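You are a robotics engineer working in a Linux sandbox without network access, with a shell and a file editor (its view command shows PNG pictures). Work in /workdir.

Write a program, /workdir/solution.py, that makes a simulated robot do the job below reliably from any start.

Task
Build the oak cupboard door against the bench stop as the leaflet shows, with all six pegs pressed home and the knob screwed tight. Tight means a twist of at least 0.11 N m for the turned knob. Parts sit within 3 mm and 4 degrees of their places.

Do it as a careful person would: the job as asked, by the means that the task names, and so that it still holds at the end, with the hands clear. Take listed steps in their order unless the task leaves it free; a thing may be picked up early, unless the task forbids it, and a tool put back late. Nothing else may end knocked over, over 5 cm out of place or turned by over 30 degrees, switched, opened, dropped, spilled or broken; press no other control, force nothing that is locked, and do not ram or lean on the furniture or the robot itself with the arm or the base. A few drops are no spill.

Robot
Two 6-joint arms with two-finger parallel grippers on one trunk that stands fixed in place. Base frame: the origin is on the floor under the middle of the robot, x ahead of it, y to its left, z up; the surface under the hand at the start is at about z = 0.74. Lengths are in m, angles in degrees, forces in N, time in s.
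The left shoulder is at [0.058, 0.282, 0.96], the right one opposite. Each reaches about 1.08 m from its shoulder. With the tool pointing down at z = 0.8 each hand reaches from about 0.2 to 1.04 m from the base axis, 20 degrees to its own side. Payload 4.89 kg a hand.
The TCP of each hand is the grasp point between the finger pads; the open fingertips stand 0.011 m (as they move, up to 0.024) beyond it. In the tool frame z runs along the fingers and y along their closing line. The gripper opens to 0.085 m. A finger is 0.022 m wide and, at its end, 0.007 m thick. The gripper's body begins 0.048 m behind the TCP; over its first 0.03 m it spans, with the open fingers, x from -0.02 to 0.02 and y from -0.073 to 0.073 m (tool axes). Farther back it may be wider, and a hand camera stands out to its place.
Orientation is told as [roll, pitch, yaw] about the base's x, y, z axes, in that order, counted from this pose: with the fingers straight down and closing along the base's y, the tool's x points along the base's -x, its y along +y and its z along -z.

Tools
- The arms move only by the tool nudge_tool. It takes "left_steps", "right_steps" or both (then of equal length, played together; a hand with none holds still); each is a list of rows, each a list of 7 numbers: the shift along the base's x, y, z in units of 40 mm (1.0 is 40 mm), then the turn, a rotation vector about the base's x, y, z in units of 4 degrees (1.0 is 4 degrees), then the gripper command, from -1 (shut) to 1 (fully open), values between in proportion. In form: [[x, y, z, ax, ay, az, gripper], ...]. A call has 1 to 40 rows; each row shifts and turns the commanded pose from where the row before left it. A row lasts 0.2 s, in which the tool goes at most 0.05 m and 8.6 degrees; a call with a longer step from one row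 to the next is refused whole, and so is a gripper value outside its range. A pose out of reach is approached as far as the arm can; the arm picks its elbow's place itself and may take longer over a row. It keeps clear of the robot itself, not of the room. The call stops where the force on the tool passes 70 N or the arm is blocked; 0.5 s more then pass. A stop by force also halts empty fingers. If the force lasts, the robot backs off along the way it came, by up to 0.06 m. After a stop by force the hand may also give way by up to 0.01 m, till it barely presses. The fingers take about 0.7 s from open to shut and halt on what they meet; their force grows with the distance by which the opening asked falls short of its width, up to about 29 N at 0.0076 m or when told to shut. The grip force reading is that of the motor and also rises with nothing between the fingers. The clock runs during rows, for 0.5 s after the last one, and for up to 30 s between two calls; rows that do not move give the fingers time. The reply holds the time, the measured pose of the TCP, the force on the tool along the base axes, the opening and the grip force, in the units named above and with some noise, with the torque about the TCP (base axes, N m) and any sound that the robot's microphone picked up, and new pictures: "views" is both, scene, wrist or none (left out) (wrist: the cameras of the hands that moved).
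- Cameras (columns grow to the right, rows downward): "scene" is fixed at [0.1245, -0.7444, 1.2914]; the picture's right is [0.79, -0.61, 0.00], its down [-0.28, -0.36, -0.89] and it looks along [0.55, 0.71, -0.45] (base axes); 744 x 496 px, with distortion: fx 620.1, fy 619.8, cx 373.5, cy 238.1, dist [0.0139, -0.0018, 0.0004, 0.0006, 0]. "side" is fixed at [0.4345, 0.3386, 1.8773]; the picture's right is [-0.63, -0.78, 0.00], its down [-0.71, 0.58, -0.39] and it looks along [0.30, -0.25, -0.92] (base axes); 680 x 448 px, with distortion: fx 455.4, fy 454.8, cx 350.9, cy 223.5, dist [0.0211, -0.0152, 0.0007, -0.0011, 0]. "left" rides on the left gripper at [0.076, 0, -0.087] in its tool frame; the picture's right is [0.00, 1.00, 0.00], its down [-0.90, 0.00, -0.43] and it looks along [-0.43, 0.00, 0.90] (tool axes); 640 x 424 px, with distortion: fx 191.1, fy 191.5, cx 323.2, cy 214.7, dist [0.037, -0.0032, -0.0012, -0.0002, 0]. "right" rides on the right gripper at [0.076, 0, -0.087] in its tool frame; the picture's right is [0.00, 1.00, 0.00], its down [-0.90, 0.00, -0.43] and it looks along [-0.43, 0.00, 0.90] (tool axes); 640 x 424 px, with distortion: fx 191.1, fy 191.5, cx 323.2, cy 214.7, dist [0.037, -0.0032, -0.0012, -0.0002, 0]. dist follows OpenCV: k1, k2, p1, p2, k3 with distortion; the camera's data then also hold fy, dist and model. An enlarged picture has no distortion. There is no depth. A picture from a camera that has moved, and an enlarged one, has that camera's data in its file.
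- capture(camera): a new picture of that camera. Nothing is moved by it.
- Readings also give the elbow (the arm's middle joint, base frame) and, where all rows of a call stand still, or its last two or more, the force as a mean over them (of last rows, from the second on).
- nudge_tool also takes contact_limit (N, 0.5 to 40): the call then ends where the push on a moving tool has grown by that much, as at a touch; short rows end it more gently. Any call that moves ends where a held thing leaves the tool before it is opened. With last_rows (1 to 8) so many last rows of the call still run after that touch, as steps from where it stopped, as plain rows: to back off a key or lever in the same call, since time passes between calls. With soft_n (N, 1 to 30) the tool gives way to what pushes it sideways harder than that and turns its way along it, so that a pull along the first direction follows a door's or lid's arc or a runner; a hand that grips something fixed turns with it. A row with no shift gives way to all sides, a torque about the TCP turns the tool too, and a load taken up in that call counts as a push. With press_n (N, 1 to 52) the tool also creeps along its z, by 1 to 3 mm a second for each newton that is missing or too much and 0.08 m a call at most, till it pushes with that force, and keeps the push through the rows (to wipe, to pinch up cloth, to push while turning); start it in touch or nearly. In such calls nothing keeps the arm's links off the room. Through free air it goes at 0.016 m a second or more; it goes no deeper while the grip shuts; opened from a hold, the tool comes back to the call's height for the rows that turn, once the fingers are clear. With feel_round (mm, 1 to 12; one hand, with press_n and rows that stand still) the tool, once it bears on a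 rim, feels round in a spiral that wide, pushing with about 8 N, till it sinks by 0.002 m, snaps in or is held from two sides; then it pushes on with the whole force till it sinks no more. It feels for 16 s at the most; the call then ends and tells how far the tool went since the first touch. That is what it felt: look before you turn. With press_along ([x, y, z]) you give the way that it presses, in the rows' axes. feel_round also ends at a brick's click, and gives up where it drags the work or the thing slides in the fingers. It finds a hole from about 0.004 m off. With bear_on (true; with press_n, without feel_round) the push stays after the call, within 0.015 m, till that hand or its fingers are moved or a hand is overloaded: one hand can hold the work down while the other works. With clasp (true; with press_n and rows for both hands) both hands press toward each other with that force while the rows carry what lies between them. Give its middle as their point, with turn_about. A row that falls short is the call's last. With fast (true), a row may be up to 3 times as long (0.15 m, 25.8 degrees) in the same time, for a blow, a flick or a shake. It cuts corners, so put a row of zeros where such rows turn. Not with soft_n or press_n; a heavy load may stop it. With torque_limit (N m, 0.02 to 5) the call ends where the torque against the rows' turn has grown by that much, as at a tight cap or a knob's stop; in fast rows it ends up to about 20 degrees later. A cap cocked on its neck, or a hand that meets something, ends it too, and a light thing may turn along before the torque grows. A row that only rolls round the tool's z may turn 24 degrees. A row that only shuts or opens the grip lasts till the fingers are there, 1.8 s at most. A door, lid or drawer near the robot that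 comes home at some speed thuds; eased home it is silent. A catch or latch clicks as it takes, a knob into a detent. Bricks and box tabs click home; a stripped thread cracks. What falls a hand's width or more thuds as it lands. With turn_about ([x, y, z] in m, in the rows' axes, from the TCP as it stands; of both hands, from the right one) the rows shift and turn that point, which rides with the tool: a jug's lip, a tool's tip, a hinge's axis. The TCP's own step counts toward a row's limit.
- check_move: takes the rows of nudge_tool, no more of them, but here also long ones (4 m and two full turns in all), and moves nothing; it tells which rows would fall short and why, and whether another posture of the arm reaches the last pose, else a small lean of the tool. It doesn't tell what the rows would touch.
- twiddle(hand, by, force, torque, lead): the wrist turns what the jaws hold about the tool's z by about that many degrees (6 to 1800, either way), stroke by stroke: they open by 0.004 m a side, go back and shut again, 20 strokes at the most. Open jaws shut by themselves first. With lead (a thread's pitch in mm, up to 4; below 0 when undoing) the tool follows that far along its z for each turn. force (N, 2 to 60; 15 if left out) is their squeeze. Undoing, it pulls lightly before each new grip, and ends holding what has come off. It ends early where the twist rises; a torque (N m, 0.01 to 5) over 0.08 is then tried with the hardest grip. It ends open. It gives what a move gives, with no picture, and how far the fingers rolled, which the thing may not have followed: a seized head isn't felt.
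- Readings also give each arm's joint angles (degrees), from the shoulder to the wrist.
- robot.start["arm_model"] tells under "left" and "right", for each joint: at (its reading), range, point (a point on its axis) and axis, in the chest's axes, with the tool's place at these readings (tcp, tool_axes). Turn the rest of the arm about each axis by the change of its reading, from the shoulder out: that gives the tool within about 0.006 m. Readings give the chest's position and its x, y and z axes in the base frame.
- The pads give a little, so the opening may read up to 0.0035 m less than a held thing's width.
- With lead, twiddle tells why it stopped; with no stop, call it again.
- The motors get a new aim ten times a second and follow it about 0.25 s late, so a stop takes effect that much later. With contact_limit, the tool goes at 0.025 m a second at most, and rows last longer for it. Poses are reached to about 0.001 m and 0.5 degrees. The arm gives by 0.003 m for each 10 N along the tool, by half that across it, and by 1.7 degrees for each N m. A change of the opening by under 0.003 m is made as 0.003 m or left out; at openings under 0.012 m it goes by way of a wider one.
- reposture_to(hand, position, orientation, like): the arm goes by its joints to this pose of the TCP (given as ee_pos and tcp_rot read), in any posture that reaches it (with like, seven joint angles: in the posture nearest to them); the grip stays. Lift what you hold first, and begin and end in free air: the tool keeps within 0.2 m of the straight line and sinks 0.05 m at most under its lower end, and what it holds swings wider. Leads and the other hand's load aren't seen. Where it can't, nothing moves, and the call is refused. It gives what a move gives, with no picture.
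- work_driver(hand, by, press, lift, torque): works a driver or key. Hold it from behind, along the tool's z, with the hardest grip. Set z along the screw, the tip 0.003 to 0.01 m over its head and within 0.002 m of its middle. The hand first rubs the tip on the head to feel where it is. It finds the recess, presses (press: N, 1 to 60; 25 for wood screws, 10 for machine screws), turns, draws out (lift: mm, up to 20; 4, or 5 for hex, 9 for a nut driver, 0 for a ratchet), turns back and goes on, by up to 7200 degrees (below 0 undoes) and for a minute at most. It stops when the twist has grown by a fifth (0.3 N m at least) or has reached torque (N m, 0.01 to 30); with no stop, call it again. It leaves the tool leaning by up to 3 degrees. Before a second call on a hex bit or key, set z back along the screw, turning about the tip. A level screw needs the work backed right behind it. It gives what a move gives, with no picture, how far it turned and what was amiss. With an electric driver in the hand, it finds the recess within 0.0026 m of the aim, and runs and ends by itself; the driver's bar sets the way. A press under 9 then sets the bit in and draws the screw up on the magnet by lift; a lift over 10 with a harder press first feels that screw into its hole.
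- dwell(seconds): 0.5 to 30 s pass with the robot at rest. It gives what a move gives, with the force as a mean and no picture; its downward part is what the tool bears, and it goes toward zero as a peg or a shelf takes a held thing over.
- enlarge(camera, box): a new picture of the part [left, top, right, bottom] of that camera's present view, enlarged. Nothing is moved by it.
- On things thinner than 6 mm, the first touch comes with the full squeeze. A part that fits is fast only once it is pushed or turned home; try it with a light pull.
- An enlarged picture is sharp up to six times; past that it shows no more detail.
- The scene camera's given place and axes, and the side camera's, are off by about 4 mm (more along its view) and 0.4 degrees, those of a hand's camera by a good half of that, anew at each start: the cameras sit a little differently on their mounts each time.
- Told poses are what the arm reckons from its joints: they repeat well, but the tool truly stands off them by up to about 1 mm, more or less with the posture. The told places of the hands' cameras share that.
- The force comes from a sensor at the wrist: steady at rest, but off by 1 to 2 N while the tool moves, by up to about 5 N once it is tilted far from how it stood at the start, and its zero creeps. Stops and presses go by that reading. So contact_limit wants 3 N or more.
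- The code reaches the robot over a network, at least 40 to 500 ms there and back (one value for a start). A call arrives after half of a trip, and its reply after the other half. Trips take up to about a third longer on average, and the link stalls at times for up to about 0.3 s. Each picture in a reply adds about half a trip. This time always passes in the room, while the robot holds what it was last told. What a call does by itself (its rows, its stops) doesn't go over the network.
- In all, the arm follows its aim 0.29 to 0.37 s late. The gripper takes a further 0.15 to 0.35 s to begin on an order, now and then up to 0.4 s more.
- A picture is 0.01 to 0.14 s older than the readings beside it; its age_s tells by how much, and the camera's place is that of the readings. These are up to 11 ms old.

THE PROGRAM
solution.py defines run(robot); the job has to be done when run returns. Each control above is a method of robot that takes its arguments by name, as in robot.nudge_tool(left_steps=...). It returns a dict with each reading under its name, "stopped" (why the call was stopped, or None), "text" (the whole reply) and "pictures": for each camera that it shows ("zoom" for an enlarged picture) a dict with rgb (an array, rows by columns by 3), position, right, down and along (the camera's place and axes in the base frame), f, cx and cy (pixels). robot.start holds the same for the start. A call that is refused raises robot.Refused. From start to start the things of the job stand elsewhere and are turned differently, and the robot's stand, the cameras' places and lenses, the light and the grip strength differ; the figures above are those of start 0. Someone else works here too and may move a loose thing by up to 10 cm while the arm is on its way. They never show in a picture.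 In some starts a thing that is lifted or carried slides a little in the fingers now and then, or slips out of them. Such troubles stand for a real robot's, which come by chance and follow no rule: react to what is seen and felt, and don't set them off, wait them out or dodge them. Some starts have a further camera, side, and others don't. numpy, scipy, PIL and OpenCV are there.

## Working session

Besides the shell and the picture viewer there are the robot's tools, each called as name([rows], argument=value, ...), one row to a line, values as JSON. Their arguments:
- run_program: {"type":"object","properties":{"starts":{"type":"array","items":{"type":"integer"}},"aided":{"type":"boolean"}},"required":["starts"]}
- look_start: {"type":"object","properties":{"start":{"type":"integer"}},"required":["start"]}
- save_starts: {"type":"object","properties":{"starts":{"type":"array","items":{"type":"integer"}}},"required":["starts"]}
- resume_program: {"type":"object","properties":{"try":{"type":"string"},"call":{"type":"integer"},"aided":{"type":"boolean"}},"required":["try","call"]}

Start 0 reads:
time: 0.0
left_ee_pos: [0.5897, 0.2788, 1.0195]
left_tcp_rot: [0.0, 0.0, 0.1]
left_wrist_force: [0.0, 0.0, 0.0]
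left_ft_torque: [0.0, 0.0, 0.0]
left_finger_gap: 0.0851
left_gripper_force: 0.0
left_joint angles: [0.8, 7.8, 0.0, 99.9, 107.7, 90.0, 0.9]
left_elbow: [0.118, 0.412, 1.3808]
right_ee_pos: [0.6444, -0.2467, 1.0858]
right_tcp_rot: [0.0, 0.0, 0.0]
right_wrist_force: [0.0, 0.0, 0.0]
right_ft_torque: [0.0, 0.0, 0.0]
right_finger_gap: 0.0851
right_gripper_force: 0.1
right_joint angles: [3.8, 14.3, 0.0, 82.1, 96.4, 90.0, 3.8]
right_elbow: [0.1649, -0.406, 1.372]
chest position: [-0.0001, -0.0, 0.96]
chest axes: [[1.0, -0.0002, 0.0], [0.0002, 1.0, 0.0], [0.0, 0.0, 1.0]]
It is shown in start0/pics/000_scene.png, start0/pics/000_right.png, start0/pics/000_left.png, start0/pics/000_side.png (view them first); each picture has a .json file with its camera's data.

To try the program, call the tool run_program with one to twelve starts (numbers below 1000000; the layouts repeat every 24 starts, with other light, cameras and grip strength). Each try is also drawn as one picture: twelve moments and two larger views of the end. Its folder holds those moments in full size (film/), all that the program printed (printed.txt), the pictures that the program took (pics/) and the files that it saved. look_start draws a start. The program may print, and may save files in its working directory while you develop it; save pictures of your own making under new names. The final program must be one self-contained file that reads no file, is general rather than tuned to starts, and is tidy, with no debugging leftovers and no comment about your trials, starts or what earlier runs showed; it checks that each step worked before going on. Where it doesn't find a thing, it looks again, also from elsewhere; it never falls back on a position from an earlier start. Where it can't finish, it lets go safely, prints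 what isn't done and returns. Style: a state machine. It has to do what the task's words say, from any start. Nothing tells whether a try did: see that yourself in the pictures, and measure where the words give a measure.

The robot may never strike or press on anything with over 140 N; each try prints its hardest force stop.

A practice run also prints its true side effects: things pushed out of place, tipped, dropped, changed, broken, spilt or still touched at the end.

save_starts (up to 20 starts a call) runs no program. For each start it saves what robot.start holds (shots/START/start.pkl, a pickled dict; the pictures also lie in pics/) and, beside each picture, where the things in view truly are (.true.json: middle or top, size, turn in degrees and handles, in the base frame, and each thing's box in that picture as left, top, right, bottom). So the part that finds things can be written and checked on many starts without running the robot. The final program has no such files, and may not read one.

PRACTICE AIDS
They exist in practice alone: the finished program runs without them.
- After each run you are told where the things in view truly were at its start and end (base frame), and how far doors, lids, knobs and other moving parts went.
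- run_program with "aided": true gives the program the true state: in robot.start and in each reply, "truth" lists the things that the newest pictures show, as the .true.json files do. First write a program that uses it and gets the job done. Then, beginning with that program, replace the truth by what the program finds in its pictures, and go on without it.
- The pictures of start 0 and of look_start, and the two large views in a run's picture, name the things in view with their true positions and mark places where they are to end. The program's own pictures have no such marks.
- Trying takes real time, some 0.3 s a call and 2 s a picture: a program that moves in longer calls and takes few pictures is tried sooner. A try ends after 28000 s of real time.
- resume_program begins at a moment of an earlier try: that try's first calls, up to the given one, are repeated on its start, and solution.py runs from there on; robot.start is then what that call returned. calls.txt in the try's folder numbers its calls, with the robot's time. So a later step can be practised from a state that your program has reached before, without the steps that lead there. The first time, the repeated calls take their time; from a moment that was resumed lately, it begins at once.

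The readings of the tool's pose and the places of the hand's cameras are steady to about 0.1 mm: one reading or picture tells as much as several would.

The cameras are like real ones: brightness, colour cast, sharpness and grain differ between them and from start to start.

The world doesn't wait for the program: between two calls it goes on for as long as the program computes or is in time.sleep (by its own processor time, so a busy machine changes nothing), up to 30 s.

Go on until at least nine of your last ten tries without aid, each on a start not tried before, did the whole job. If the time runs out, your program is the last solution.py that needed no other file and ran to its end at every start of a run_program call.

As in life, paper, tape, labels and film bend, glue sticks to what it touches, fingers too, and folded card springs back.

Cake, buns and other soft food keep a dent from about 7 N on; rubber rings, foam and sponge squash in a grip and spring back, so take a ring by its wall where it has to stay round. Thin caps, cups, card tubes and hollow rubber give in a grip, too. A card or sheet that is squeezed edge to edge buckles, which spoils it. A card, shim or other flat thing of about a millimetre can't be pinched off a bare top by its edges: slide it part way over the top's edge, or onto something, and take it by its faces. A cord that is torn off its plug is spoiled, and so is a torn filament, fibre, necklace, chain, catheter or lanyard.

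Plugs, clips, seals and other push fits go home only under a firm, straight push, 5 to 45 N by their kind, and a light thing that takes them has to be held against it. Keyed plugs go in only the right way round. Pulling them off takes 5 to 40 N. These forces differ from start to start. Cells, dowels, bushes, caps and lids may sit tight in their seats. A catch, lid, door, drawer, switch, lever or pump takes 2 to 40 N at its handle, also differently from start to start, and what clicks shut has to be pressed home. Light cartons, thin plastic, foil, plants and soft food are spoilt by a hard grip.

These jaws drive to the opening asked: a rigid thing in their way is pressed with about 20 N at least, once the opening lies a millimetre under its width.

```bash
cd /workdir; ls -laR . | head -50; cat start0/pics/*.json; nproc; free -g; python3 -V
```

```text
.:
total 16
drwxr-xr-x  4 agent agent 4096 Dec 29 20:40 .
drwxr-xr-x 22 root  root  4096 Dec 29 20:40 ..
drwxr-xr-x  2 agent agent 4096 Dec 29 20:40 pics
drwxr-xr-x  3 agent agent 4096 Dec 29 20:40 start0

./pics:
total 8
drwxr-xr-x 2 agent agent 4096 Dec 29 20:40 .
drwxr-xr-x 4 agent agent 4096 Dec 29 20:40 ..

./start0:
total 12
drwxr-xr-x 3 agent agent 4096 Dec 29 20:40 .
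drwxr-xr-x 4 agent agent 4096 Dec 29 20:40 ..
drwxr-xr-x 2 agent agent 4096 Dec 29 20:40 pics

./start0/pics:
total 1804
drwxr-xr-x 2 agent agent   4096 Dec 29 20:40 .
drwxr-xr-x 3 agent agent   4096 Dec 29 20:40 ..
-rw-r--r-- 1 agent agent    274 Jan  1  1970 000_left.json
-rw-r--r-- 1 agent agent 383489 Jan  1  1970 000_left.png
-rw-r--r-- 1 agent agent    276 Jan  1  1970 000_right.json
-rw-r--r-- 1 agent agent 365305 Jan  1  1970 000_right.png
-rw-r--r-- 1 agent agent    276 Jan  1  1970 000_scene.json
-rw-r--r-- 1 agent agent 575510 Jan  1  1970 000_scene.png
-rw-r--r-- 1 agent agent    277 Jan  1  1970 000_side.json
-rw-r--r-- 1 agent agent 488529 Jan  1  1970 000_side.png
{"position": [0.5139, 0.2791, 1.1059], "right": [-0.002, 1.0, -0.0003], "down": [0.9026, 0.0019, 0.4303], "along": [0.4303, 0.0006, -0.9026], "f": 191.1, "cx": 323.2, "cy": 214.7, "fy": 191.5, "dist": [0.037, -0.0032, -0.0012, -0.0002, 0], "model": "radial", "age_s": 0.046}{"position": [0.5676, -0.2464, 1.1728], "right": [-0.0008, 1.0, -0.0004], "down": [0.9026, 0.0009, 0.4305], "along": [0.4305, 0.0001, -0.9026], "f": 191.1, "cx": 323.2, "cy": 214.7, "fy": 191.5, "dist": [0.037, -0.0032, -0.0012, -0.0002, 0], "model": "radial", "age_s": 0.023}{"position": [0.1245, -0.7444, 1.2914], "right": [0.7901, -0.613, 0.0], "down": [-0.2757, -0.3553, -0.8931], "along": [0.5475, 0.7056, -0.4498], "f": 620.1, "cx": 373.5, "cy": 238.1, "fy": 619.8, "dist": [0.0139, -0.0018, 0.0004, 0.0006, 0], "model": "radial", "age_s": 0.043}{"position": [0.4345, 0.3386, 1.8773], "right": [-0.6316, -0.7753, 0.0], "down": [-0.7142, 0.5819, -0.389], "along": [0.3016, -0.2457, -0.9212], "f": 455.4, "cx": 350.9, "cy": 223.5, "fy": 454.8, "dist": [0.0211, -0.0152, 0.0007, -0.0011, 0], "model": "radial", "age_s": 0.024}2
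               total        used        free      shared  buff/cache   available
Mem:               3           0           3           0           0           3
Swap:              0           0           0
Python 3.13.15
```

View /workdir/start0/pics/000_scene.png

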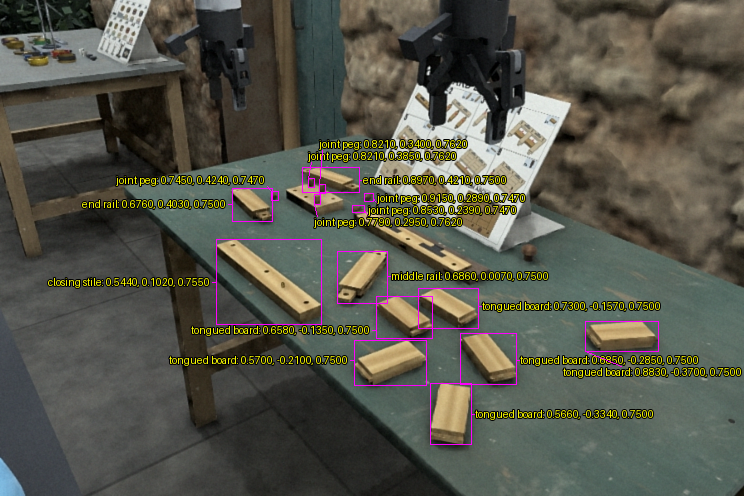

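View /workdir/start0/pics/000_right.png

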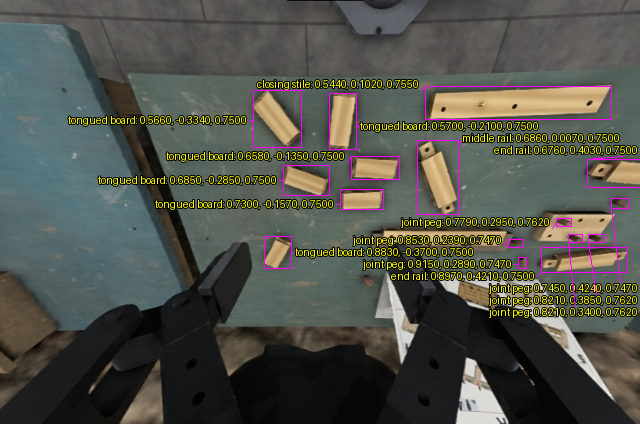

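View /workdir/start0/pics/000_left.png

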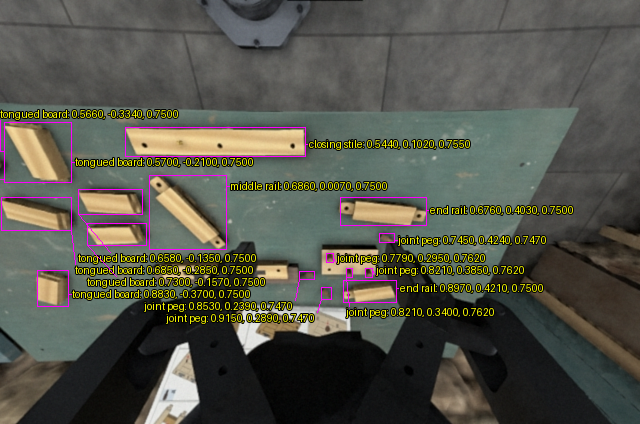

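View /workdir/start0/pics/000_side.png

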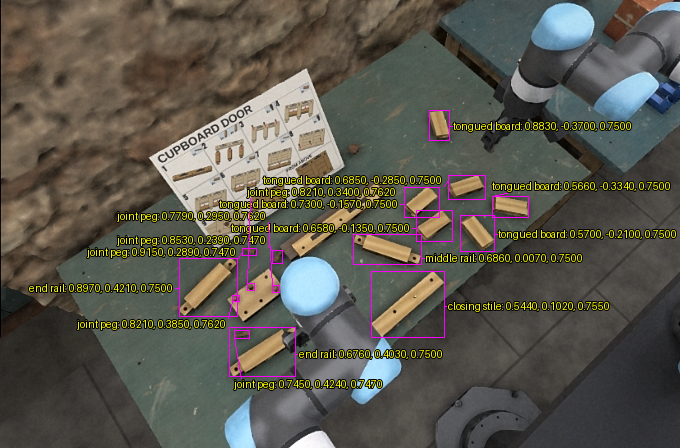

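save_starts(starts=[0,1,2,3,4,5,6,7,8,9,10,11])

```text
shots/0: start.pkl, pics/000_scene.true.json, pics/000_right.true.json, pics/000_left.true.json, pics/000_side.true.json
shots/1: start.pkl, pics/000_scene.true.json, pics/000_right.true.json, pics/000_left.true.json, pics/000_side.true.json
shots/2: start.pkl, pics/000_scene.true.json, pics/000_right.true.json, pics/000_left.true.json, pics/000_side.true.json
shots/3: start.pkl, pics/000_scene.true.json, pics/000_right.true.json, pics/000_left.true.json, pics/000_side.true.json
shots/4: start.pkl, pics/000_scene.true.json, pics/000_right.true.json, pics/000_left.true.json, pics/000_side.true.json
shots/5: start.pkl, pics/000_scene.true.json, pics/000_right.true.json, pics/000_left.true.json, pics/000_side.true.json
shots/6: start.pkl, pics/000_scene.true.json, pics/000_right.true.json, pics/000_left.true.json, pics/000_side.true.json
shots/7: start.pkl, pics/000_scene.true.json, pics/000_right.true.json, pics/000_left.true.json, pics/000_side.true.json
shots/8: start.pkl, pics/000_scene.true.json, pics/000_right.true.json, pics/000_left.true.json, pics/000_side.true.json
shots/9: start.pkl, pics/000_scene.true.json, pics/000_right.true.json, pics/000_left.true.json, pics/000_side.true.json
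shots/10: start.pkl, pics/000_scene.true.json, pics/000_right.true.json, pics/000_left.true.json, pics/000_side.true.json
shots/11: start.pkl, pics/000_scene.true.json, pics/000_right.true.json, pics/000_left.true.json, pics/000_side.true.json
```

```bash
cd /workdir; ls -R shots/0; cat shots/0/pics/000_side.true.json; echo; cat shots/0/pics/000_scene.true.json; python3 -c "
import pickle
d=pickle.load(open('shots/0/start.pkl','rb'))
for k,v in d.items():
    if k=='pictures':
        for c,p in v.items(): print(c,{kk:(vv if kk!='rgb' else vv.shape) for kk,vv in p.items()})
    else: print(k,':',v)
"
```

```text
shots/0:
pics
start.pkl

shots/0/pics:
000_left.json
000_left.png
000_left.true.json
000_right.json
000_right.png
000_right.true.json
000_scene.json
000_scene.png
000_scene.true.json
000_side.json
000_side.png
000_side.true.json
{"time_s": 0.0, "things": [{"name": "closing stile", "centre": [0.544, 0.102, 0.755], "size": [0.29, 0.04, 0.03], "yaw": 91.0, "tilt": 0, "foot_top_z": [0.74, 0.77], "box": [371, 271, 444, 337]}, {"name": "end rail", "centre": [0.676, 0.403, 0.75], "size": [0.04, 0.178, 0.021], "yaw": -6.0, "tilt": 0, "foot_top_z": [0.74, 0.761], "box": [229, 327, 295, 376]}, {"name": "middle rail", "centre": [0.686, 0.007, 0.75], "size": [0.04, 0.178, 0.021], "yaw": -59.0, "tilt": 0, "foot_top_z": [0.74, 0.761], "box": [353, 234, 421, 264]}, {"name": "end rail", "centre": [0.897, 0.421, 0.75], "size": [0.04, 0.178, 0.021], "yaw": 10.0, "tilt": 0, "foot_top_z": [0.74, 0.761], "box": [179, 258, 237, 316]}, {"name": "tongued board", "centre": [0.57, -0.21, 0.75], "size": [0.094, 0.04, 0.021], "yaw": 174.0, "tilt": 0, "foot_top_z": [0.74, 0.761], "box": [460, 215, 494, 251]}, {"name": "tongued board", "centre": [0.566, -0.334, 0.75], "size": [0.094, 0.04,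 0.021], "yaw": -141.0, "tilt": 0, "foot_top_z": [0.74, 0.761], "box": [492, 196, 528, 217]}, {"name": "tongued board", "centre": [0.658, -0.135, 0.75], "size": [0.094, 0.04, 0.021], "yaw": 87.0, "tilt": 0, "foot_top_z": [0.74, 0.761], "box": [416, 210, 452, 241]}, {"name": "tongued board", "centre": [0.685, -0.285, 0.75], "size": [0.094, 0.04, 0.021], "yaw": -110.0, "tilt": 0, "foot_top_z": [0.74, 0.761], "box": [448, 175, 485, 199]}, {"name": "tongued board", "centre": [0.73, -0.157, 0.75], "size": [0.094, 0.04, 0.021], "yaw": -87.0, "tilt": 0, "foot_top_z": [0.74, 0.761], "box": [404, 187, 439, 217]}, {"name": "tongued board", "centre": [0.883, -0.37, 0.75], "size": [0.094, 0.04, 0.021], "yaw": -29.0, "tilt": 0, "foot_top_z": [0.74, 0.761], "box": [429, 110, 449, 140]}, {"name": "joint peg", "centre": [0.745, 0.424, 0.747], "size": [0.013, 0.013, 0.036], "yaw": 65.0, "tilt": 90, "foot_top_z": [0.74, 0.753], "box": [234, 330, 249, 338]}, {"name": "joint peg", "centre": [0.853, 0.239, 0.747], "size": [0.013, 0.013, 0.036], "yaw": -71.0, "tilt": 90, "foot_top_z": [0.74, 0.753], "box": [272, 250, 282, 263]}, {"name": "joint peg", "centre": [0.779, 0.295, 0.762], "size": [0.013, 0.013, 0.036], "yaw": -90.0, "tilt": 0, "foot_top_z": [0.744, 0.78], "box": [272, 285, 279, 292]}, {"name": "joint peg", "centre": [0.821, 0.385, 0.762], "size": [0.013, 0.013, 0.036], "yaw": -90.0, "tilt": 0, "foot_top_z": [0.744, 0.78], "box": [232, 295, 239, 301]}, {"name": "joint peg", "centre": [0.821, 0.34, 0.762], "size": [0.013, 0.013, 0.036], "yaw": -90.0, "tilt": 0, "foot_top_z": [0.744, 0.78], "box": [247, 283, 254, 290]}, {"name": "joint peg", "centre": [0.915, 0.289, 0.747], "size": [0.013, 0.013, 0.036], "yaw": 35.0, "tilt": 90, "foot_top_z": [0.74, 0.753], "box": [242, 248, 256, 255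]}]}
{"time_s": 0.0, "things": [{"name": "closing stile", "centre": [0.544, 0.102, 0.755], "size": [0.29, 0.04, 0.03], "yaw": 91.0, "tilt": 0, "foot_top_z": [0.74, 0.77], "box": [216, 239, 321, 324]}, {"name": "end rail", "centre": [0.676, 0.403, 0.75], "size": [0.04, 0.178, 0.021], "yaw": -6.0, "tilt": 0, "foot_top_z": [0.74, 0.761], "box": [232, 188, 272, 221]}, {"name": "middle rail", "centre": [0.686, 0.007, 0.75], "size": [0.04, 0.178, 0.021], "yaw": -59.0, "tilt": 0, "foot_top_z": [0.74, 0.761], "box": [337, 251, 387, 303]}, {"name": "end rail", "centre": [0.897, 0.421, 0.75], "size": [0.04, 0.178, 0.021], "yaw": 10.0, "tilt": 0, "foot_top_z": [0.74, 0.761], "box": [302, 167, 359, 192]}, {"name": "tongued board", "centre": [0.57, -0.21, 0.75], "size": [0.094, 0.04, 0.021], "yaw": 174.0, "tilt": 0, "foot_top_z": [0.74, 0.761], "box": [354, 340, 426, 385]}, {"name": "tongued board", "centre": [0.566, -0.334, 0.75], "size": [0.094, 0.04, 0.021], "yaw": -141.0, "tilt": 0, "foot_top_z": [0.74, 0.761], "box": [430, 383, 471, 444]}, {"name": "tongued board", "centre": [0.658, -0.135, 0.75], "size": [0.094, 0.04, 0.021], "yaw": 87.0, "tilt": 0, "foot_top_z": [0.74, 0.761], "box": [376, 296, 432, 338]}, {"name": "tongued board", "centre": [0.685, -0.285, 0.75], "size": [0.094, 0.04, 0.021], "yaw": -110.0, "tilt": 0, "foot_top_z": [0.74, 0.761], "box": [460, 333, 516, 384]}, {"name": "tongued board", "centre": [0.73, -0.157, 0.75], "size": [0.094, 0.04, 0.021], "yaw": -87.0, "tilt": 0, "foot_top_z": [0.74, 0.761], "box": [418, 288, 478, 328]}, {"name": "tongued board", "centre": [0.883, -0.37, 0.75], "size": [0.094, 0.04, 0.021], "yaw": -29.0, "tilt": 0, "foot_top_z": [0.74, 0.761], "box": [585, 321, 658, 351]}, {"name": "joint peg", "centre": [0.745, 0.424, 0.747], "size":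 [0.013, 0.013, 0.036], "yaw": 65.0, "tilt": 90, "foot_top_z": [0.74, 0.753], "box": [271, 191, 278, 200]}, {"name": "joint peg", "centre": [0.853, 0.239, 0.747], "size": [0.013, 0.013, 0.036], "yaw": -71.0, "tilt": 90, "foot_top_z": [0.74, 0.753], "box": [352, 205, 364, 212]}, {"name": "joint peg", "centre": [0.779, 0.295, 0.762], "size": [0.013, 0.013, 0.036], "yaw": -90.0, "tilt": 0, "foot_top_z": [0.744, 0.78], "box": [314, 194, 320, 204]}, {"name": "joint peg", "centre": [0.821, 0.385, 0.762], "size": [0.013, 0.013, 0.036], "yaw": -90.0, "tilt": 0, "foot_top_z": [0.744, 0.78], "box": [308, 178, 314, 187]}, {"name": "joint peg", "centre": [0.821, 0.34, 0.762], "size": [0.013, 0.013, 0.036], "yaw": -90.0, "tilt": 0, "foot_top_z": [0.744, 0.78], "box": [319, 184, 325, 193]}, {"name": "joint peg", "centre": [0.915, 0.289, 0.747], "size": [0.013, 0.013, 0.036], "yaw": 35.0, "tilt": 90, "foot_top_z": [0.74, 0.753], "box": [364, 193, 373, 201]}]}stopped : None
text : time: 0.0
left_ee_pos: [0.5897, 0.2788, 1.0195]
left_tcp_rot: [0.0, 0.0, 0.1]
left_wrist_force: [0.0, 0.0, 0.0]
left_ft_torque: [0.0, 0.0, 0.0]
left_finger_gap: 0.0851
left_gripper_force: 0.0
left_joint angles: [0.8, 7.8, 0.0, 99.9, 107.7, 90.0, 0.9]
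left_elbow: [0.118, 0.412, 1.3808]
right_ee_pos: [0.6444, -0.2467, 1.0858]
right_tcp_rot: [0.0, 0.0, 0.0]
right_wrist_force: [0.0, 0.0, 0.0]
right_ft_torque: [0.0, 0.0, 0.0]
right_finger_gap: 0.0851
right_gripper_force: 0.1
right_joint angles: [3.8, 14.3, 0.0, 82.1, 96.4, 90.0, 3.8]
right_elbow: [0.1649, -0.406, 1.372]
chest position: [-0.0001, -0.0, 0.96]
chest axes: [[1.0, -0.0002, 0.0], [0.0002, 1.0, 0.0], [0.0, 0.0, 1.0]]
time : 0.0
left_ee_pos : [0.5897, 0.2788, 1.0195]
left_tcp_rot : [0.0, 0.0, 0.1]
left_wrist_force : [0.0, 0.0, 0.0]
left_ft_torque : [0.0, 0.0, 0.0]
left_finger_gap : 0.0851
left_gripper_force : 0.0
left_joint angles : [0.8, 7.8, 0.0, 99.9, 107.7, 90.0, 0.9]
left_elbow : [0.118, 0.412, 1.3808]
right_ee_pos : [0.6444, -0.2467, 1.0858]
right_tcp_rot : [0.0, 0.0, 0.0]
right_wrist_force : [0.0, 0.0, 0.0]
right_ft_torque : [0.0, 0.0, 0.0]
right_finger_gap : 0.0851
right_gripper_force : 0.1
right_joint angles : [3.8, 14.3, 0.0, 82.1, 96.4, 90.0, 3.8]
right_elbow : [0.1649, -0.406, 1.372]
chest position : [-0.0001, -0.0, 0.96]
chest axes : [[1.0, -0.0002, 0.0], [0.0002, 1.0, 0.0], [0.0, 0.0, 1.0]]
scene {'position': array([ 0.1245, -0.7444,  1.2914]), 'right': array([ 0.7901, -0.613 ,  0.    ]), 'down': array([-0.2757, -0.3553, -0.8931]), 'along': array([ 0.5475,  0.7056, -0.4498]), 'f': 620.1, 'cx': 373.5, 'cy': 238.1, 'fy': 619.8, 'dist': array([ 0.0139, -0.0018,  0.0004,  0.0006,  0.    ]), 'model': 'radial', 'age_s': 0.043, 'rgb': (496, 744, 3)}
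right {'position': array([ 0.5676, -0.2464,  1.1728]), 'right': array([-8.e-04,  1.e+00, -4.e-04]), 'down': array([9.026e-01, 9.000e-04, 4.305e-01]), 'along': array([ 4.305e-01,  1.000e-04, -9.026e-01]), 'f': 191.1, 'cx': 323.2, 'cy': 214.7, 'fy': 191.5, 'dist': array([ 0.037 , -0.0032, -0.0012, -0.0002,  0.    ]), 'model': 'radial', 'age_s': 0.023, 'rgb': (424, 640, 3)}
left {'position': array([0.5139, 0.2791, 1.1059]), 'right': array([-2.e-03,  1.e+00, -3.e-04]), 'down': array([0.9026, 0.0019, 0.4303]), 'along': array([ 4.303e-01,  6.000e-04, -9.026e-01]), 'f': 191.1, 'cx': 323.2, 'cy': 214.7, 'fy': 191.5, 'dist': array([ 0.037 , -0.0032, -0.0012, -0.0002,  0.    ]), 'model': 'radial', 'age_s': 0.046, 'rgb': (424, 640, 3)}
side {'position': array([0.4345, 0.3386, 1.8773]), 'right': array([-0.6316, -0.7753,  0.    ]), 'down': array([-0.7142,  0.5819, -0.389 ]), 'along': array([ 0.3016, -0.2457, -0.9212]), 'f': 455.4, 'cx': 350.9, 'cy': 223.5, 'fy': 454.8, 'dist': array([ 0.0211, -0.0152,  0.0007, -0.0011,  0.    ]), 'model': 'radial', 'age_s': 0.024, 'rgb': (448, 680, 3)}
arm_model : {'left': {'at': [0.77, 7.85, 0.0, 99.88, 107.69, 90.01, 0.85], 'range': [[-170.0, 170.0], [-95.0, 112.0], [0.0, 0.0], [2.0, 164.0], [-66.0, 273.0], [-170.0, 170.0], [-175.0, 175.0]], 'point': [[0.06, 0.42, 0.0], [0.0581, 0.282, 0.0], [0.0581, 0.282, 0.0], [0.1179, 0.4122, 0.421], [0.4913, 0.4072, 0.3016], [0.4896, 0.2802, 0.3016], [0.5895, 0.2789, 0.2016]], 'axis': [[0.0, 0.0, -1.0], [0.0135, 0.9999, 0.0], [0.0, 0.0, 0.0], [0.0135, 0.9999, 0.0], [-0.0135, -0.9999, 0.0], [0.9999, -0.0135, -0.0008], [0.0008, -0.0002, 1.0]], 'slides': [False, False, False, False, False, False, False], 'tcp': [0.5894, 0.2789, 0.0595], 'tool_axes': [[-1.0, -0.0015, 0.0008], [-0.0015, 1.0, 0.0002], [-0.0008, 0.0002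, -1.0]]}, 'right': {'at': [3.84, 14.35, 0.0, 82.09, 96.4, 90.02, 3.84], 'range': [[-170.0, 170.0], [-95.0, 112.0], [0.0, 0.0], [2.0, 164.0], [-66.0, 273.0], [-170.0, 170.0], [-175.0, 175.0]], 'point': [[0.06, -0.42, 0.0], [0.0508, -0.2823, 0.0], [0.0508, -0.2823, 0.0], [0.1646, -0.406, 0.4117], [0.5533, -0.3799, 0.3678], [0.5447, -0.2532, 0.3678], [0.6445, -0.2465, 0.2678]], 'axis': [[0.0, 0.0, 1.0], [-0.067, 0.9978, 0.0], [0.0, 0.0, 0.0], [-0.067, 0.9978, 0.0], [0.067, -0.9978, 0.0], [-0.9978, -0.067, 0.0006], [-0.0006, -0.0004, -1.0]], 'slides': [False, False, False, False, False, False, False], 'tcp': [0.6444, -0.2466, 0.1257], 'tool_axes': [[-1.0, 0.0, 0.0006], [0.0, 1.0, -0.0004], [-0.0006, -0.0004, -1.0]]}}
```

save_starts(starts=[12,13,14,15,16,17,18,19,20,21,22,23])

```text
shots/12: start.pkl, pics/000_scene.true.json, pics/000_right.true.json, pics/000_left.true.json, pics/000_side.true.json
shots/13: start.pkl, pics/000_scene.true.json, pics/000_right.true.json, pics/000_left.true.json, pics/000_side.true.json
shots/14: start.pkl, pics/000_scene.true.json, pics/000_right.true.json, pics/000_left.true.json, pics/000_side.true.json
shots/15: start.pkl, pics/000_scene.true.json, pics/000_right.true.json, pics/000_left.true.json, pics/000_side.true.json
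shots/16: start.pkl, pics/000_scene.true.json, pics/000_right.true.json, pics/000_left.true.json, pics/000_side.true.json
shots/17: start.pkl, pics/000_scene.true.json, pics/000_right.true.json, pics/000_left.true.json, pics/000_side.true.json
shots/18: start.pkl, pics/000_scene.true.json, pics/000_right.true.json, pics/000_left.true.json, pics/000_side.true.json
shots/19: start.pkl, pics/000_scene.true.json, pics/000_right.true.json, pics/000_left.true.json, pics/000_side.true.json
shots/20: start.pkl, pics/000_scene.true.json, pics/000_right.true.json, pics/000_left.true.json, pics/000_side.true.json
shots/21: start.pkl, pics/000_scene.true.json, pics/000_right.true.json, pics/000_left.true.json, pics/000_side.true.json
shots/22: start.pkl, pics/000_scene.true.json, pics/000_right.true.json, pics/000_left.true.json, pics/000_side.true.json
shots/23: start.pkl, pics/000_scene.true.json, pics/000_right.true.json, pics/000_left.true.json, pics/000_side.true.json
```

```bash
cd /workdir; cat > solution.py <<'EOF'
import numpy as np
from PIL import Image
def run(robot):
    r=robot.nudge_tool(right_steps=[[0,-1,0,0,0,0,1]]*6, views="both")
    print(r['text'])
    for i,(cam,box) in enumerate([("side",[140,60,350,240]),("scene",[380,70,580,260]),("side",[150,110,260,200]),("side",[240,65,340,160]),("side",[170,160,280,240]),("side",[250,120,350,210]),
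       ("scene",[340,190,500,300]),("scene",[210,230,400,330]),("scene",[340,280,520,400]),("scene",[220,150,390,230]),("side",[270,170,400,270]),("scene",[500,225,560,275])]):
        r=robot.enlarge(camera=cam,box=box)
        p=r['pictures']['zoom']
        print({k:(v if k!='rgb' else v.shape) for k,v in p.items()})
        Image.fromarray(p['rgb']).save(f'z{i}.png')
    print(r['text'])
EOF
```

```text
(no output)
```

run_program(starts=[0])

```text
start 0: the program ran to its end; ended at 14 s after 13 calls; force stops 0; side effects: none; picture: runs/003_start0/film.png
truly, at the start (base frame, m): closing stile middle [0.544, 0.102, 0.755], turned 91.0 degrees; end rail middle [0.676, 0.403, 0.75], turned -6.0 degrees; middle rail middle [0.686, 0.007, 0.75], turned -59.0 degrees; end rail middle [0.897, 0.421, 0.75], turned 10.0 degrees; tongued board middle [0.57, -0.21, 0.75], turned 174.0 degrees; tongued board middle [0.566, -0.334, 0.75], turned -141.0 degrees; tongued board middle [0.658, -0.135, 0.75], turned 87.0 degrees; tongued board middle [0.685, -0.285, 0.75], turned -110.0 degrees; tongued board middle [0.73, -0.157, 0.75], turned -87.0 degrees; tongued board middle [0.883, -0.37, 0.75], turned -29.0 degrees; joint peg middle [0.745, 0.424, 0.747], turned 65.0 degrees; joint peg middle [0.853, 0.239, 0.747], turned -71.0 degrees; joint peg middle [0.779, 0.295, 0.762], turned -90.0 degrees; joint peg middle [0.821, 0.385, 0.762], turned -90.0 degrees; joint peg middle [0.821, 0.34, 0.762], turned -90.0 degrees; joint peg middle [0.915, 0.289, 0.747], turned 35.0 degrees
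truly, at the end (base frame, m): closing stile middle [0.544, 0.102, 0.755], turned 91.0 degrees; end rail middle [0.676, 0.403, 0.75], turned -6.0 degrees; middle rail middle [0.686, 0.007, 0.75], turned -59.0 degrees; end rail middle [0.897, 0.421, 0.75], turned 10.0 degrees; tongued board middle [0.57, -0.21, 0.75], turned 174.0 degrees; tongued board middle [0.566, -0.334, 0.75], turned -141.0 degrees; tongued board middle [0.658, -0.135, 0.75], turned 87.0 degrees; tongued board middle [0.685, -0.285, 0.75], turned -110.0 degrees; tongued board middle [0.73, -0.157, 0.75], turned -87.0 degrees; tongued board middle [0.883, -0.37, 0.75], turned -29.0 degrees; joint peg middle [0.745, 0.424, 0.747], turned 65.0 degrees; joint peg middle [0.853, 0.239, 0.747], turned -71.0 degrees; joint peg middle [0.779, 0.295, 0.762], turned -90.0 degrees; joint peg middle [0.821, 0.385, 0.762], turned -90.0 degrees; joint peg middle [0.821, 0.34, 0.762], turned -90.0 degrees; joint peg middle [0.915, 0.289, 0.747], turned 35.0 degrees
 'along': array([ 0.3016, -0.2457, -0.9212]), 'f': 2273.5, 'cx': 1065.2, 'cy': 566.4, 'age_s': 0.039, 'rgb': (449, 680, 3)}
{'position': array([0.4345, 0.3386, 1.8773]), 'right': array([-0.6316, -0.7753,  0.    ]), 'down': array([-0.7142,  0.5819, -0.389 ]), 'along': array([ 0.3016, -0.2457, -0.9212]), 'f': 2153.8, 'cx': 627.2, 'cy': 749.3, 'age_s': 0.031, 'rgb': (449, 680, 3)}
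{'position': array([0.4345, 0.3386, 1.8773]), 'right': array([-0.6316, -0.7753,  0.    ]), 'down': array([-0.7142,  0.5819, -0.389 ]), 'along': array([ 0.3016, -0.2457, -0.9212]), 'f': 2555.1, 'cx': 1043.8, 'cy': 356.6, 'age_s': 0.04, 'rgb': (449, 680, 3)}
{'position': array([0.4345, 0.3386, 1.8773]), 'right': array([-0.6316, -0.7753,  0.    ]), 'down': array([-0.7142,  0.5819, -0.389 ]), 'along': array([ 0.3016, -0.2457, -0.9212]), 'f': 2271.4, 'cx': 593.5, 'cy': 516.4, 'age_s': 0.023, 'rgb': (449, 680, 3)}
{'position': array([ 0.1245, -0.7444,  1.2914]), 'right': array([ 0.7901, -0.613 ,  0.    ]), 'down': array([-0.2757, -0.3553, -0.8931]), 'along': array([ 0.5475,  0.7056, -0.4498]), 'f': 2819.7, 'cx': 160.7, 'cy': 218.9, 'age_s': 0.041, 'rgb': (500, 744, 3)}
{'position': array([ 0.1245, -0.7444,  1.2914]), 'right': array([ 0.7901, -0.613 ,  0.    ]), 'down': array([-0.2757, -0.3553, -0.8931]), 'along': array([ 0.5475,  0.7056, -0.4498]), 'f': 2429.1, 'cx': 640.2, 'cy': 85.9, 'age_s': 0.037, 'rgb': (500, 744, 3)}
{'position': array([ 0.1245, -0.7444,  1.2914]), 'right': array([ 0.7901, -0.613 ,  0.    ]), 'down': array([-0.2757, -0.3553, -0.8931]), 'along': array([ 0.5475,  0.7056, -0.4498]), 'f': 2565.4, 'cx': 138.5, 'cy': -171.3, 'age_s': 0.04, 'rgb': (500, 744, 3)}
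{'position': array([ 0.1245, -0.7444,  1.2914]), 'right': array([ 0.7901, -0.613 ,  0.    ]), 'down': array([-0.2757, -0.3553, -0.8931]), 'along': array([ 0.5475,  0.7056, -0.4498]), 'f': 2715.3, 'cx': 671.8, 'cy': 460.7, 'age_s': 0.042, 'rgb': (500, 744, 3)}
{'position': array([0.4345, 0.3386, 1.8773]), 'right': array([-0.6316, -0.7753,  0.    ]), 'down': array([-0.7142,  0.5819, -0.389 ]), 'along': array([ 0.3016, -0.2457, -0.9212]), 'f': 2042.8, 'cx': 411.0, 'cy': 240.2, 'age_s': 0.049, 'rgb': (449, 680, 3)}
{'position': array([ 0.1245, -0.7444,  1.2914]), 'right': array([ 0.7901, -0.613 ,  0.    ]), 'down': array([-0.2757, -0.3553, -0.8931]), 'along': array([ 0.5475,  0.7056, -0.4498]), 'f': 6208.9, 'cx': -1193.1, 'cy': 130.7, 'age_s': 0.034, 'rgb': (500, 744, 3)}
10.01 times; it has an f, cx and cy of its own
```

```bash
cd /workdir; ls -R runs/003_start0; cat runs/003_start0/calls.txt; head -30 runs/003_start0/printed.txt
```

```text
runs/003_start0:
calls.txt
film
film.png
pics
printed.txt
solution.py
z0.png
z1.png
z10.png
z11.png
z2.png
z3.png
z4.png
z5.png
z6.png
z7.png
z8.png
z9.png

runs/003_start0/film:
00_0s.png
01_0s.png
02_2s.png
03_2s.png
04_2s.png
05_8s.png
06_8s.png
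07_13s.png
08_13s.png
09_13s.png
10_14s.png
11_14s.png

runs/003_start0/pics:
000_left.json
000_left.png
000_right.json
000_right.png
000_scene.json
000_scene.png
000_side.json
000_side.png
001_right.json
001_right.png
001_scene.json
001_scene.png
002_zoom.json
002_zoom.png
003_zoom.json
003_zoom.png
004_zoom.json
004_zoom.png
005_zoom.json
005_zoom.png
006_zoom.json
006_zoom.png
007_zoom.json
007_zoom.png
009_zoom.json
009_zoom.png
010_zoom.json
010_zoom.png
011_zoom.json
011_zoom.png
012_zoom.json
012_zoom.png
013_zoom.json
013_zoom.png
014_zoom.json
014_zoom.png
1 2.3 s nudge_tool
2 3.3 s enlarge
3 4.1 s enlarge
4 5.0 s enlarge
5 5.9 s enlarge
6 6.8 s enlarge
7 7.7 s enlarge
8 8.6 s enlarge
9 9.5 s enlarge
10 10.4 s enlarge
11 11.3 s enlarge
12 12.3 s enlarge
13 13.2 s enlarge
time: 2.3
left_ee_pos: [0.5898, 0.2786, 1.0196]
left_tcp_rot: [0.0, 0.0, 0.1]
left_wrist_force: [0.0, 0.0, -0.7]
left_ft_torque: [0.0, 0.0, 0.0]
left_finger_gap: 0.0851
left_gripper_force: 0.1
left_joint angles: [0.8, 7.9, 0.0, 99.9, 107.7, 90.0, 0.9]
left_elbow: [0.118, 0.412, 1.3808]
right_ee_pos: [0.6441, -0.4873, 1.0859]
right_tcp_rot: [0.1, 0.0, 0.0]
right_wrist_force: [0.0, 1.2, 0.1]
right_ft_torque: [-0.16, 0.02, -0.01]
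right_finger_gap: 0.0851
right_gripper_force: 0.2
right_joint angles: [-19.8, 11.4, 0.0, 85.8, 97.1, 89.9, -19.7]
right_elbow: [0.1411, -0.442, 1.377]
right joints allow a turn about the tool's z of: [190.0, -150.0]
chest position: [-0.0001, -0.0001, 0.96]
chest axes: [[1.0, -0.0001, 0.0], [0.0001, 1.0, 0.0], [0.0, 0.0, 1.0]]
{'position': array([0.4345, 0.3386, 1.8773]), 'right': array([-0.6316, -0.7753,  0.    ]), 'down': array([-0.7142,  0.5819, -0.389 ]), 'along': array([ 0.3016, -0.2457, -0.9212]), 'f': 1136.2, 'cx': 602.7, 'cy': 407.7, 'age_s': 0.036, 'rgb': (449, 680, 3)}
{'position': array([ 0.1245, -0.7444,  1.2914]), 'right': array([ 0.7901, -0.613 ,  0.    ]), 'down': array([-0.2757, -0.3553, -0.8931]), 'along': array([ 0.5475,  0.7056, -0.4498]), 'f': 1632.6, 'cx': 92.2, 'cy': 442.5, 'age_s': 0.025, 'rgb': (500, 744, 3)}
{'position': array([0.4345, 0.3386, 1.8773]), 'right': array([-0.6316, -0.7753,  0.    ]), 'down': array([-0.7142,  0.5819, -0.389 ]), 'along': array([ 0.3016, -0.2457, -0.9212]), 'f': 2273.5, 'cx': 1065.2, 'cy': 566.4, 'age_s': 0.039, 'rgb': (449, 680, 3)}
{'position': array([0.4345, 0.3386, 1.8773]), 'right': array([-0.6316, -0.7753,  0.    ]), 'down': array([-0.7142,  0.5819, -0.389 ]), 'along': array([ 0.3016, -0.2457, -0.9212]), 'f': 2153.8, 'cx': 627.2, 'cy': 749.3, 'age_s': 0.031, 'rgb': (449, 680, 3)}
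{'position': array([0.4345, 0.3386, 1.8773]), 'right': array([-0.6316, -0.7753,  0.    ]), 'down': array([-0.7142,  0.5819, -0.389 ]), 'along': array([ 0.3016, -0.2457, -0.9212]), 'f': 2555.1, 'cx': 1043.8, 'cy': 356.6, 'age_s': 0.04, 'rgb': (449, 680, 3)}
{'position': array([0.4345, 0.3386, 1.8773]), 'right': array([-0.6316, -0.7753,  0.    ]), 'down': array([-0.7142,  0.5819, -0.389 ]), 'along': array([ 0.3016, -0.2457, -0.9212]), 'f': 2271.4, 'cx': 593.5, 'cy': 516.4, 'age_s': 0.023, 'rgb': (449, 680, 3)}
{'position': array([ 0.1245, -0.7444,  1.2914]), 'right': array([ 0.7901, -0.613 ,  0.    ]), 'down': array([-0.2757, -0.3553, -0.8931]), 'along': array([ 0.5475,  0.7056, -0.4498]), 'f': 2819.7, 'cx': 160.7, 'cy': 218.9, 'age_s': 0.041, 'rgb': (500, 744, 3)}
{'position': array([ 0.1245, -0.7444,  1.2914]), 'right': array([ 0.7901, -0.613 ,  0.    ]), 'down': array([-0.2757, -0.3553, -0.8931]), 'along': array([ 0.5475,  0.7056, -0.4498]), 'f': 2429.1, 'cx': 640.2, 'cy': 85.9, 'age_s': 0.037, 'rgb': (500, 744, 3)}
{'position': array([ 0.1245, -0.7444,  1.2914]), 'right': array([ 0.7901, -0.613 ,  0.    ]), 'down': array([-0.2757, -0.3553, -0.8931]), 'along': array([ 0.5475,  0.7056, -0.4498]), 'f': 2565.4, 'cx': 138.5, 'cy': -171.3, 'age_s': 0.04, 'rgb': (500, 744, 3)}
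{'position': array([ 0.1245, -0.7444,  1.2914]), 'right': array([ 0.7901, -0.613 ,  0.    ]), 'down': array([-0.2757, -0.3553, -0.8931]), 'along': array([ 0.5475,  0.7056, -0.4498]), 'f': 2715.3, 'cx': 671.8, 'cy': 460.7, 'age_s': 0.042, 'rgb': (500, 744, 3)}
```

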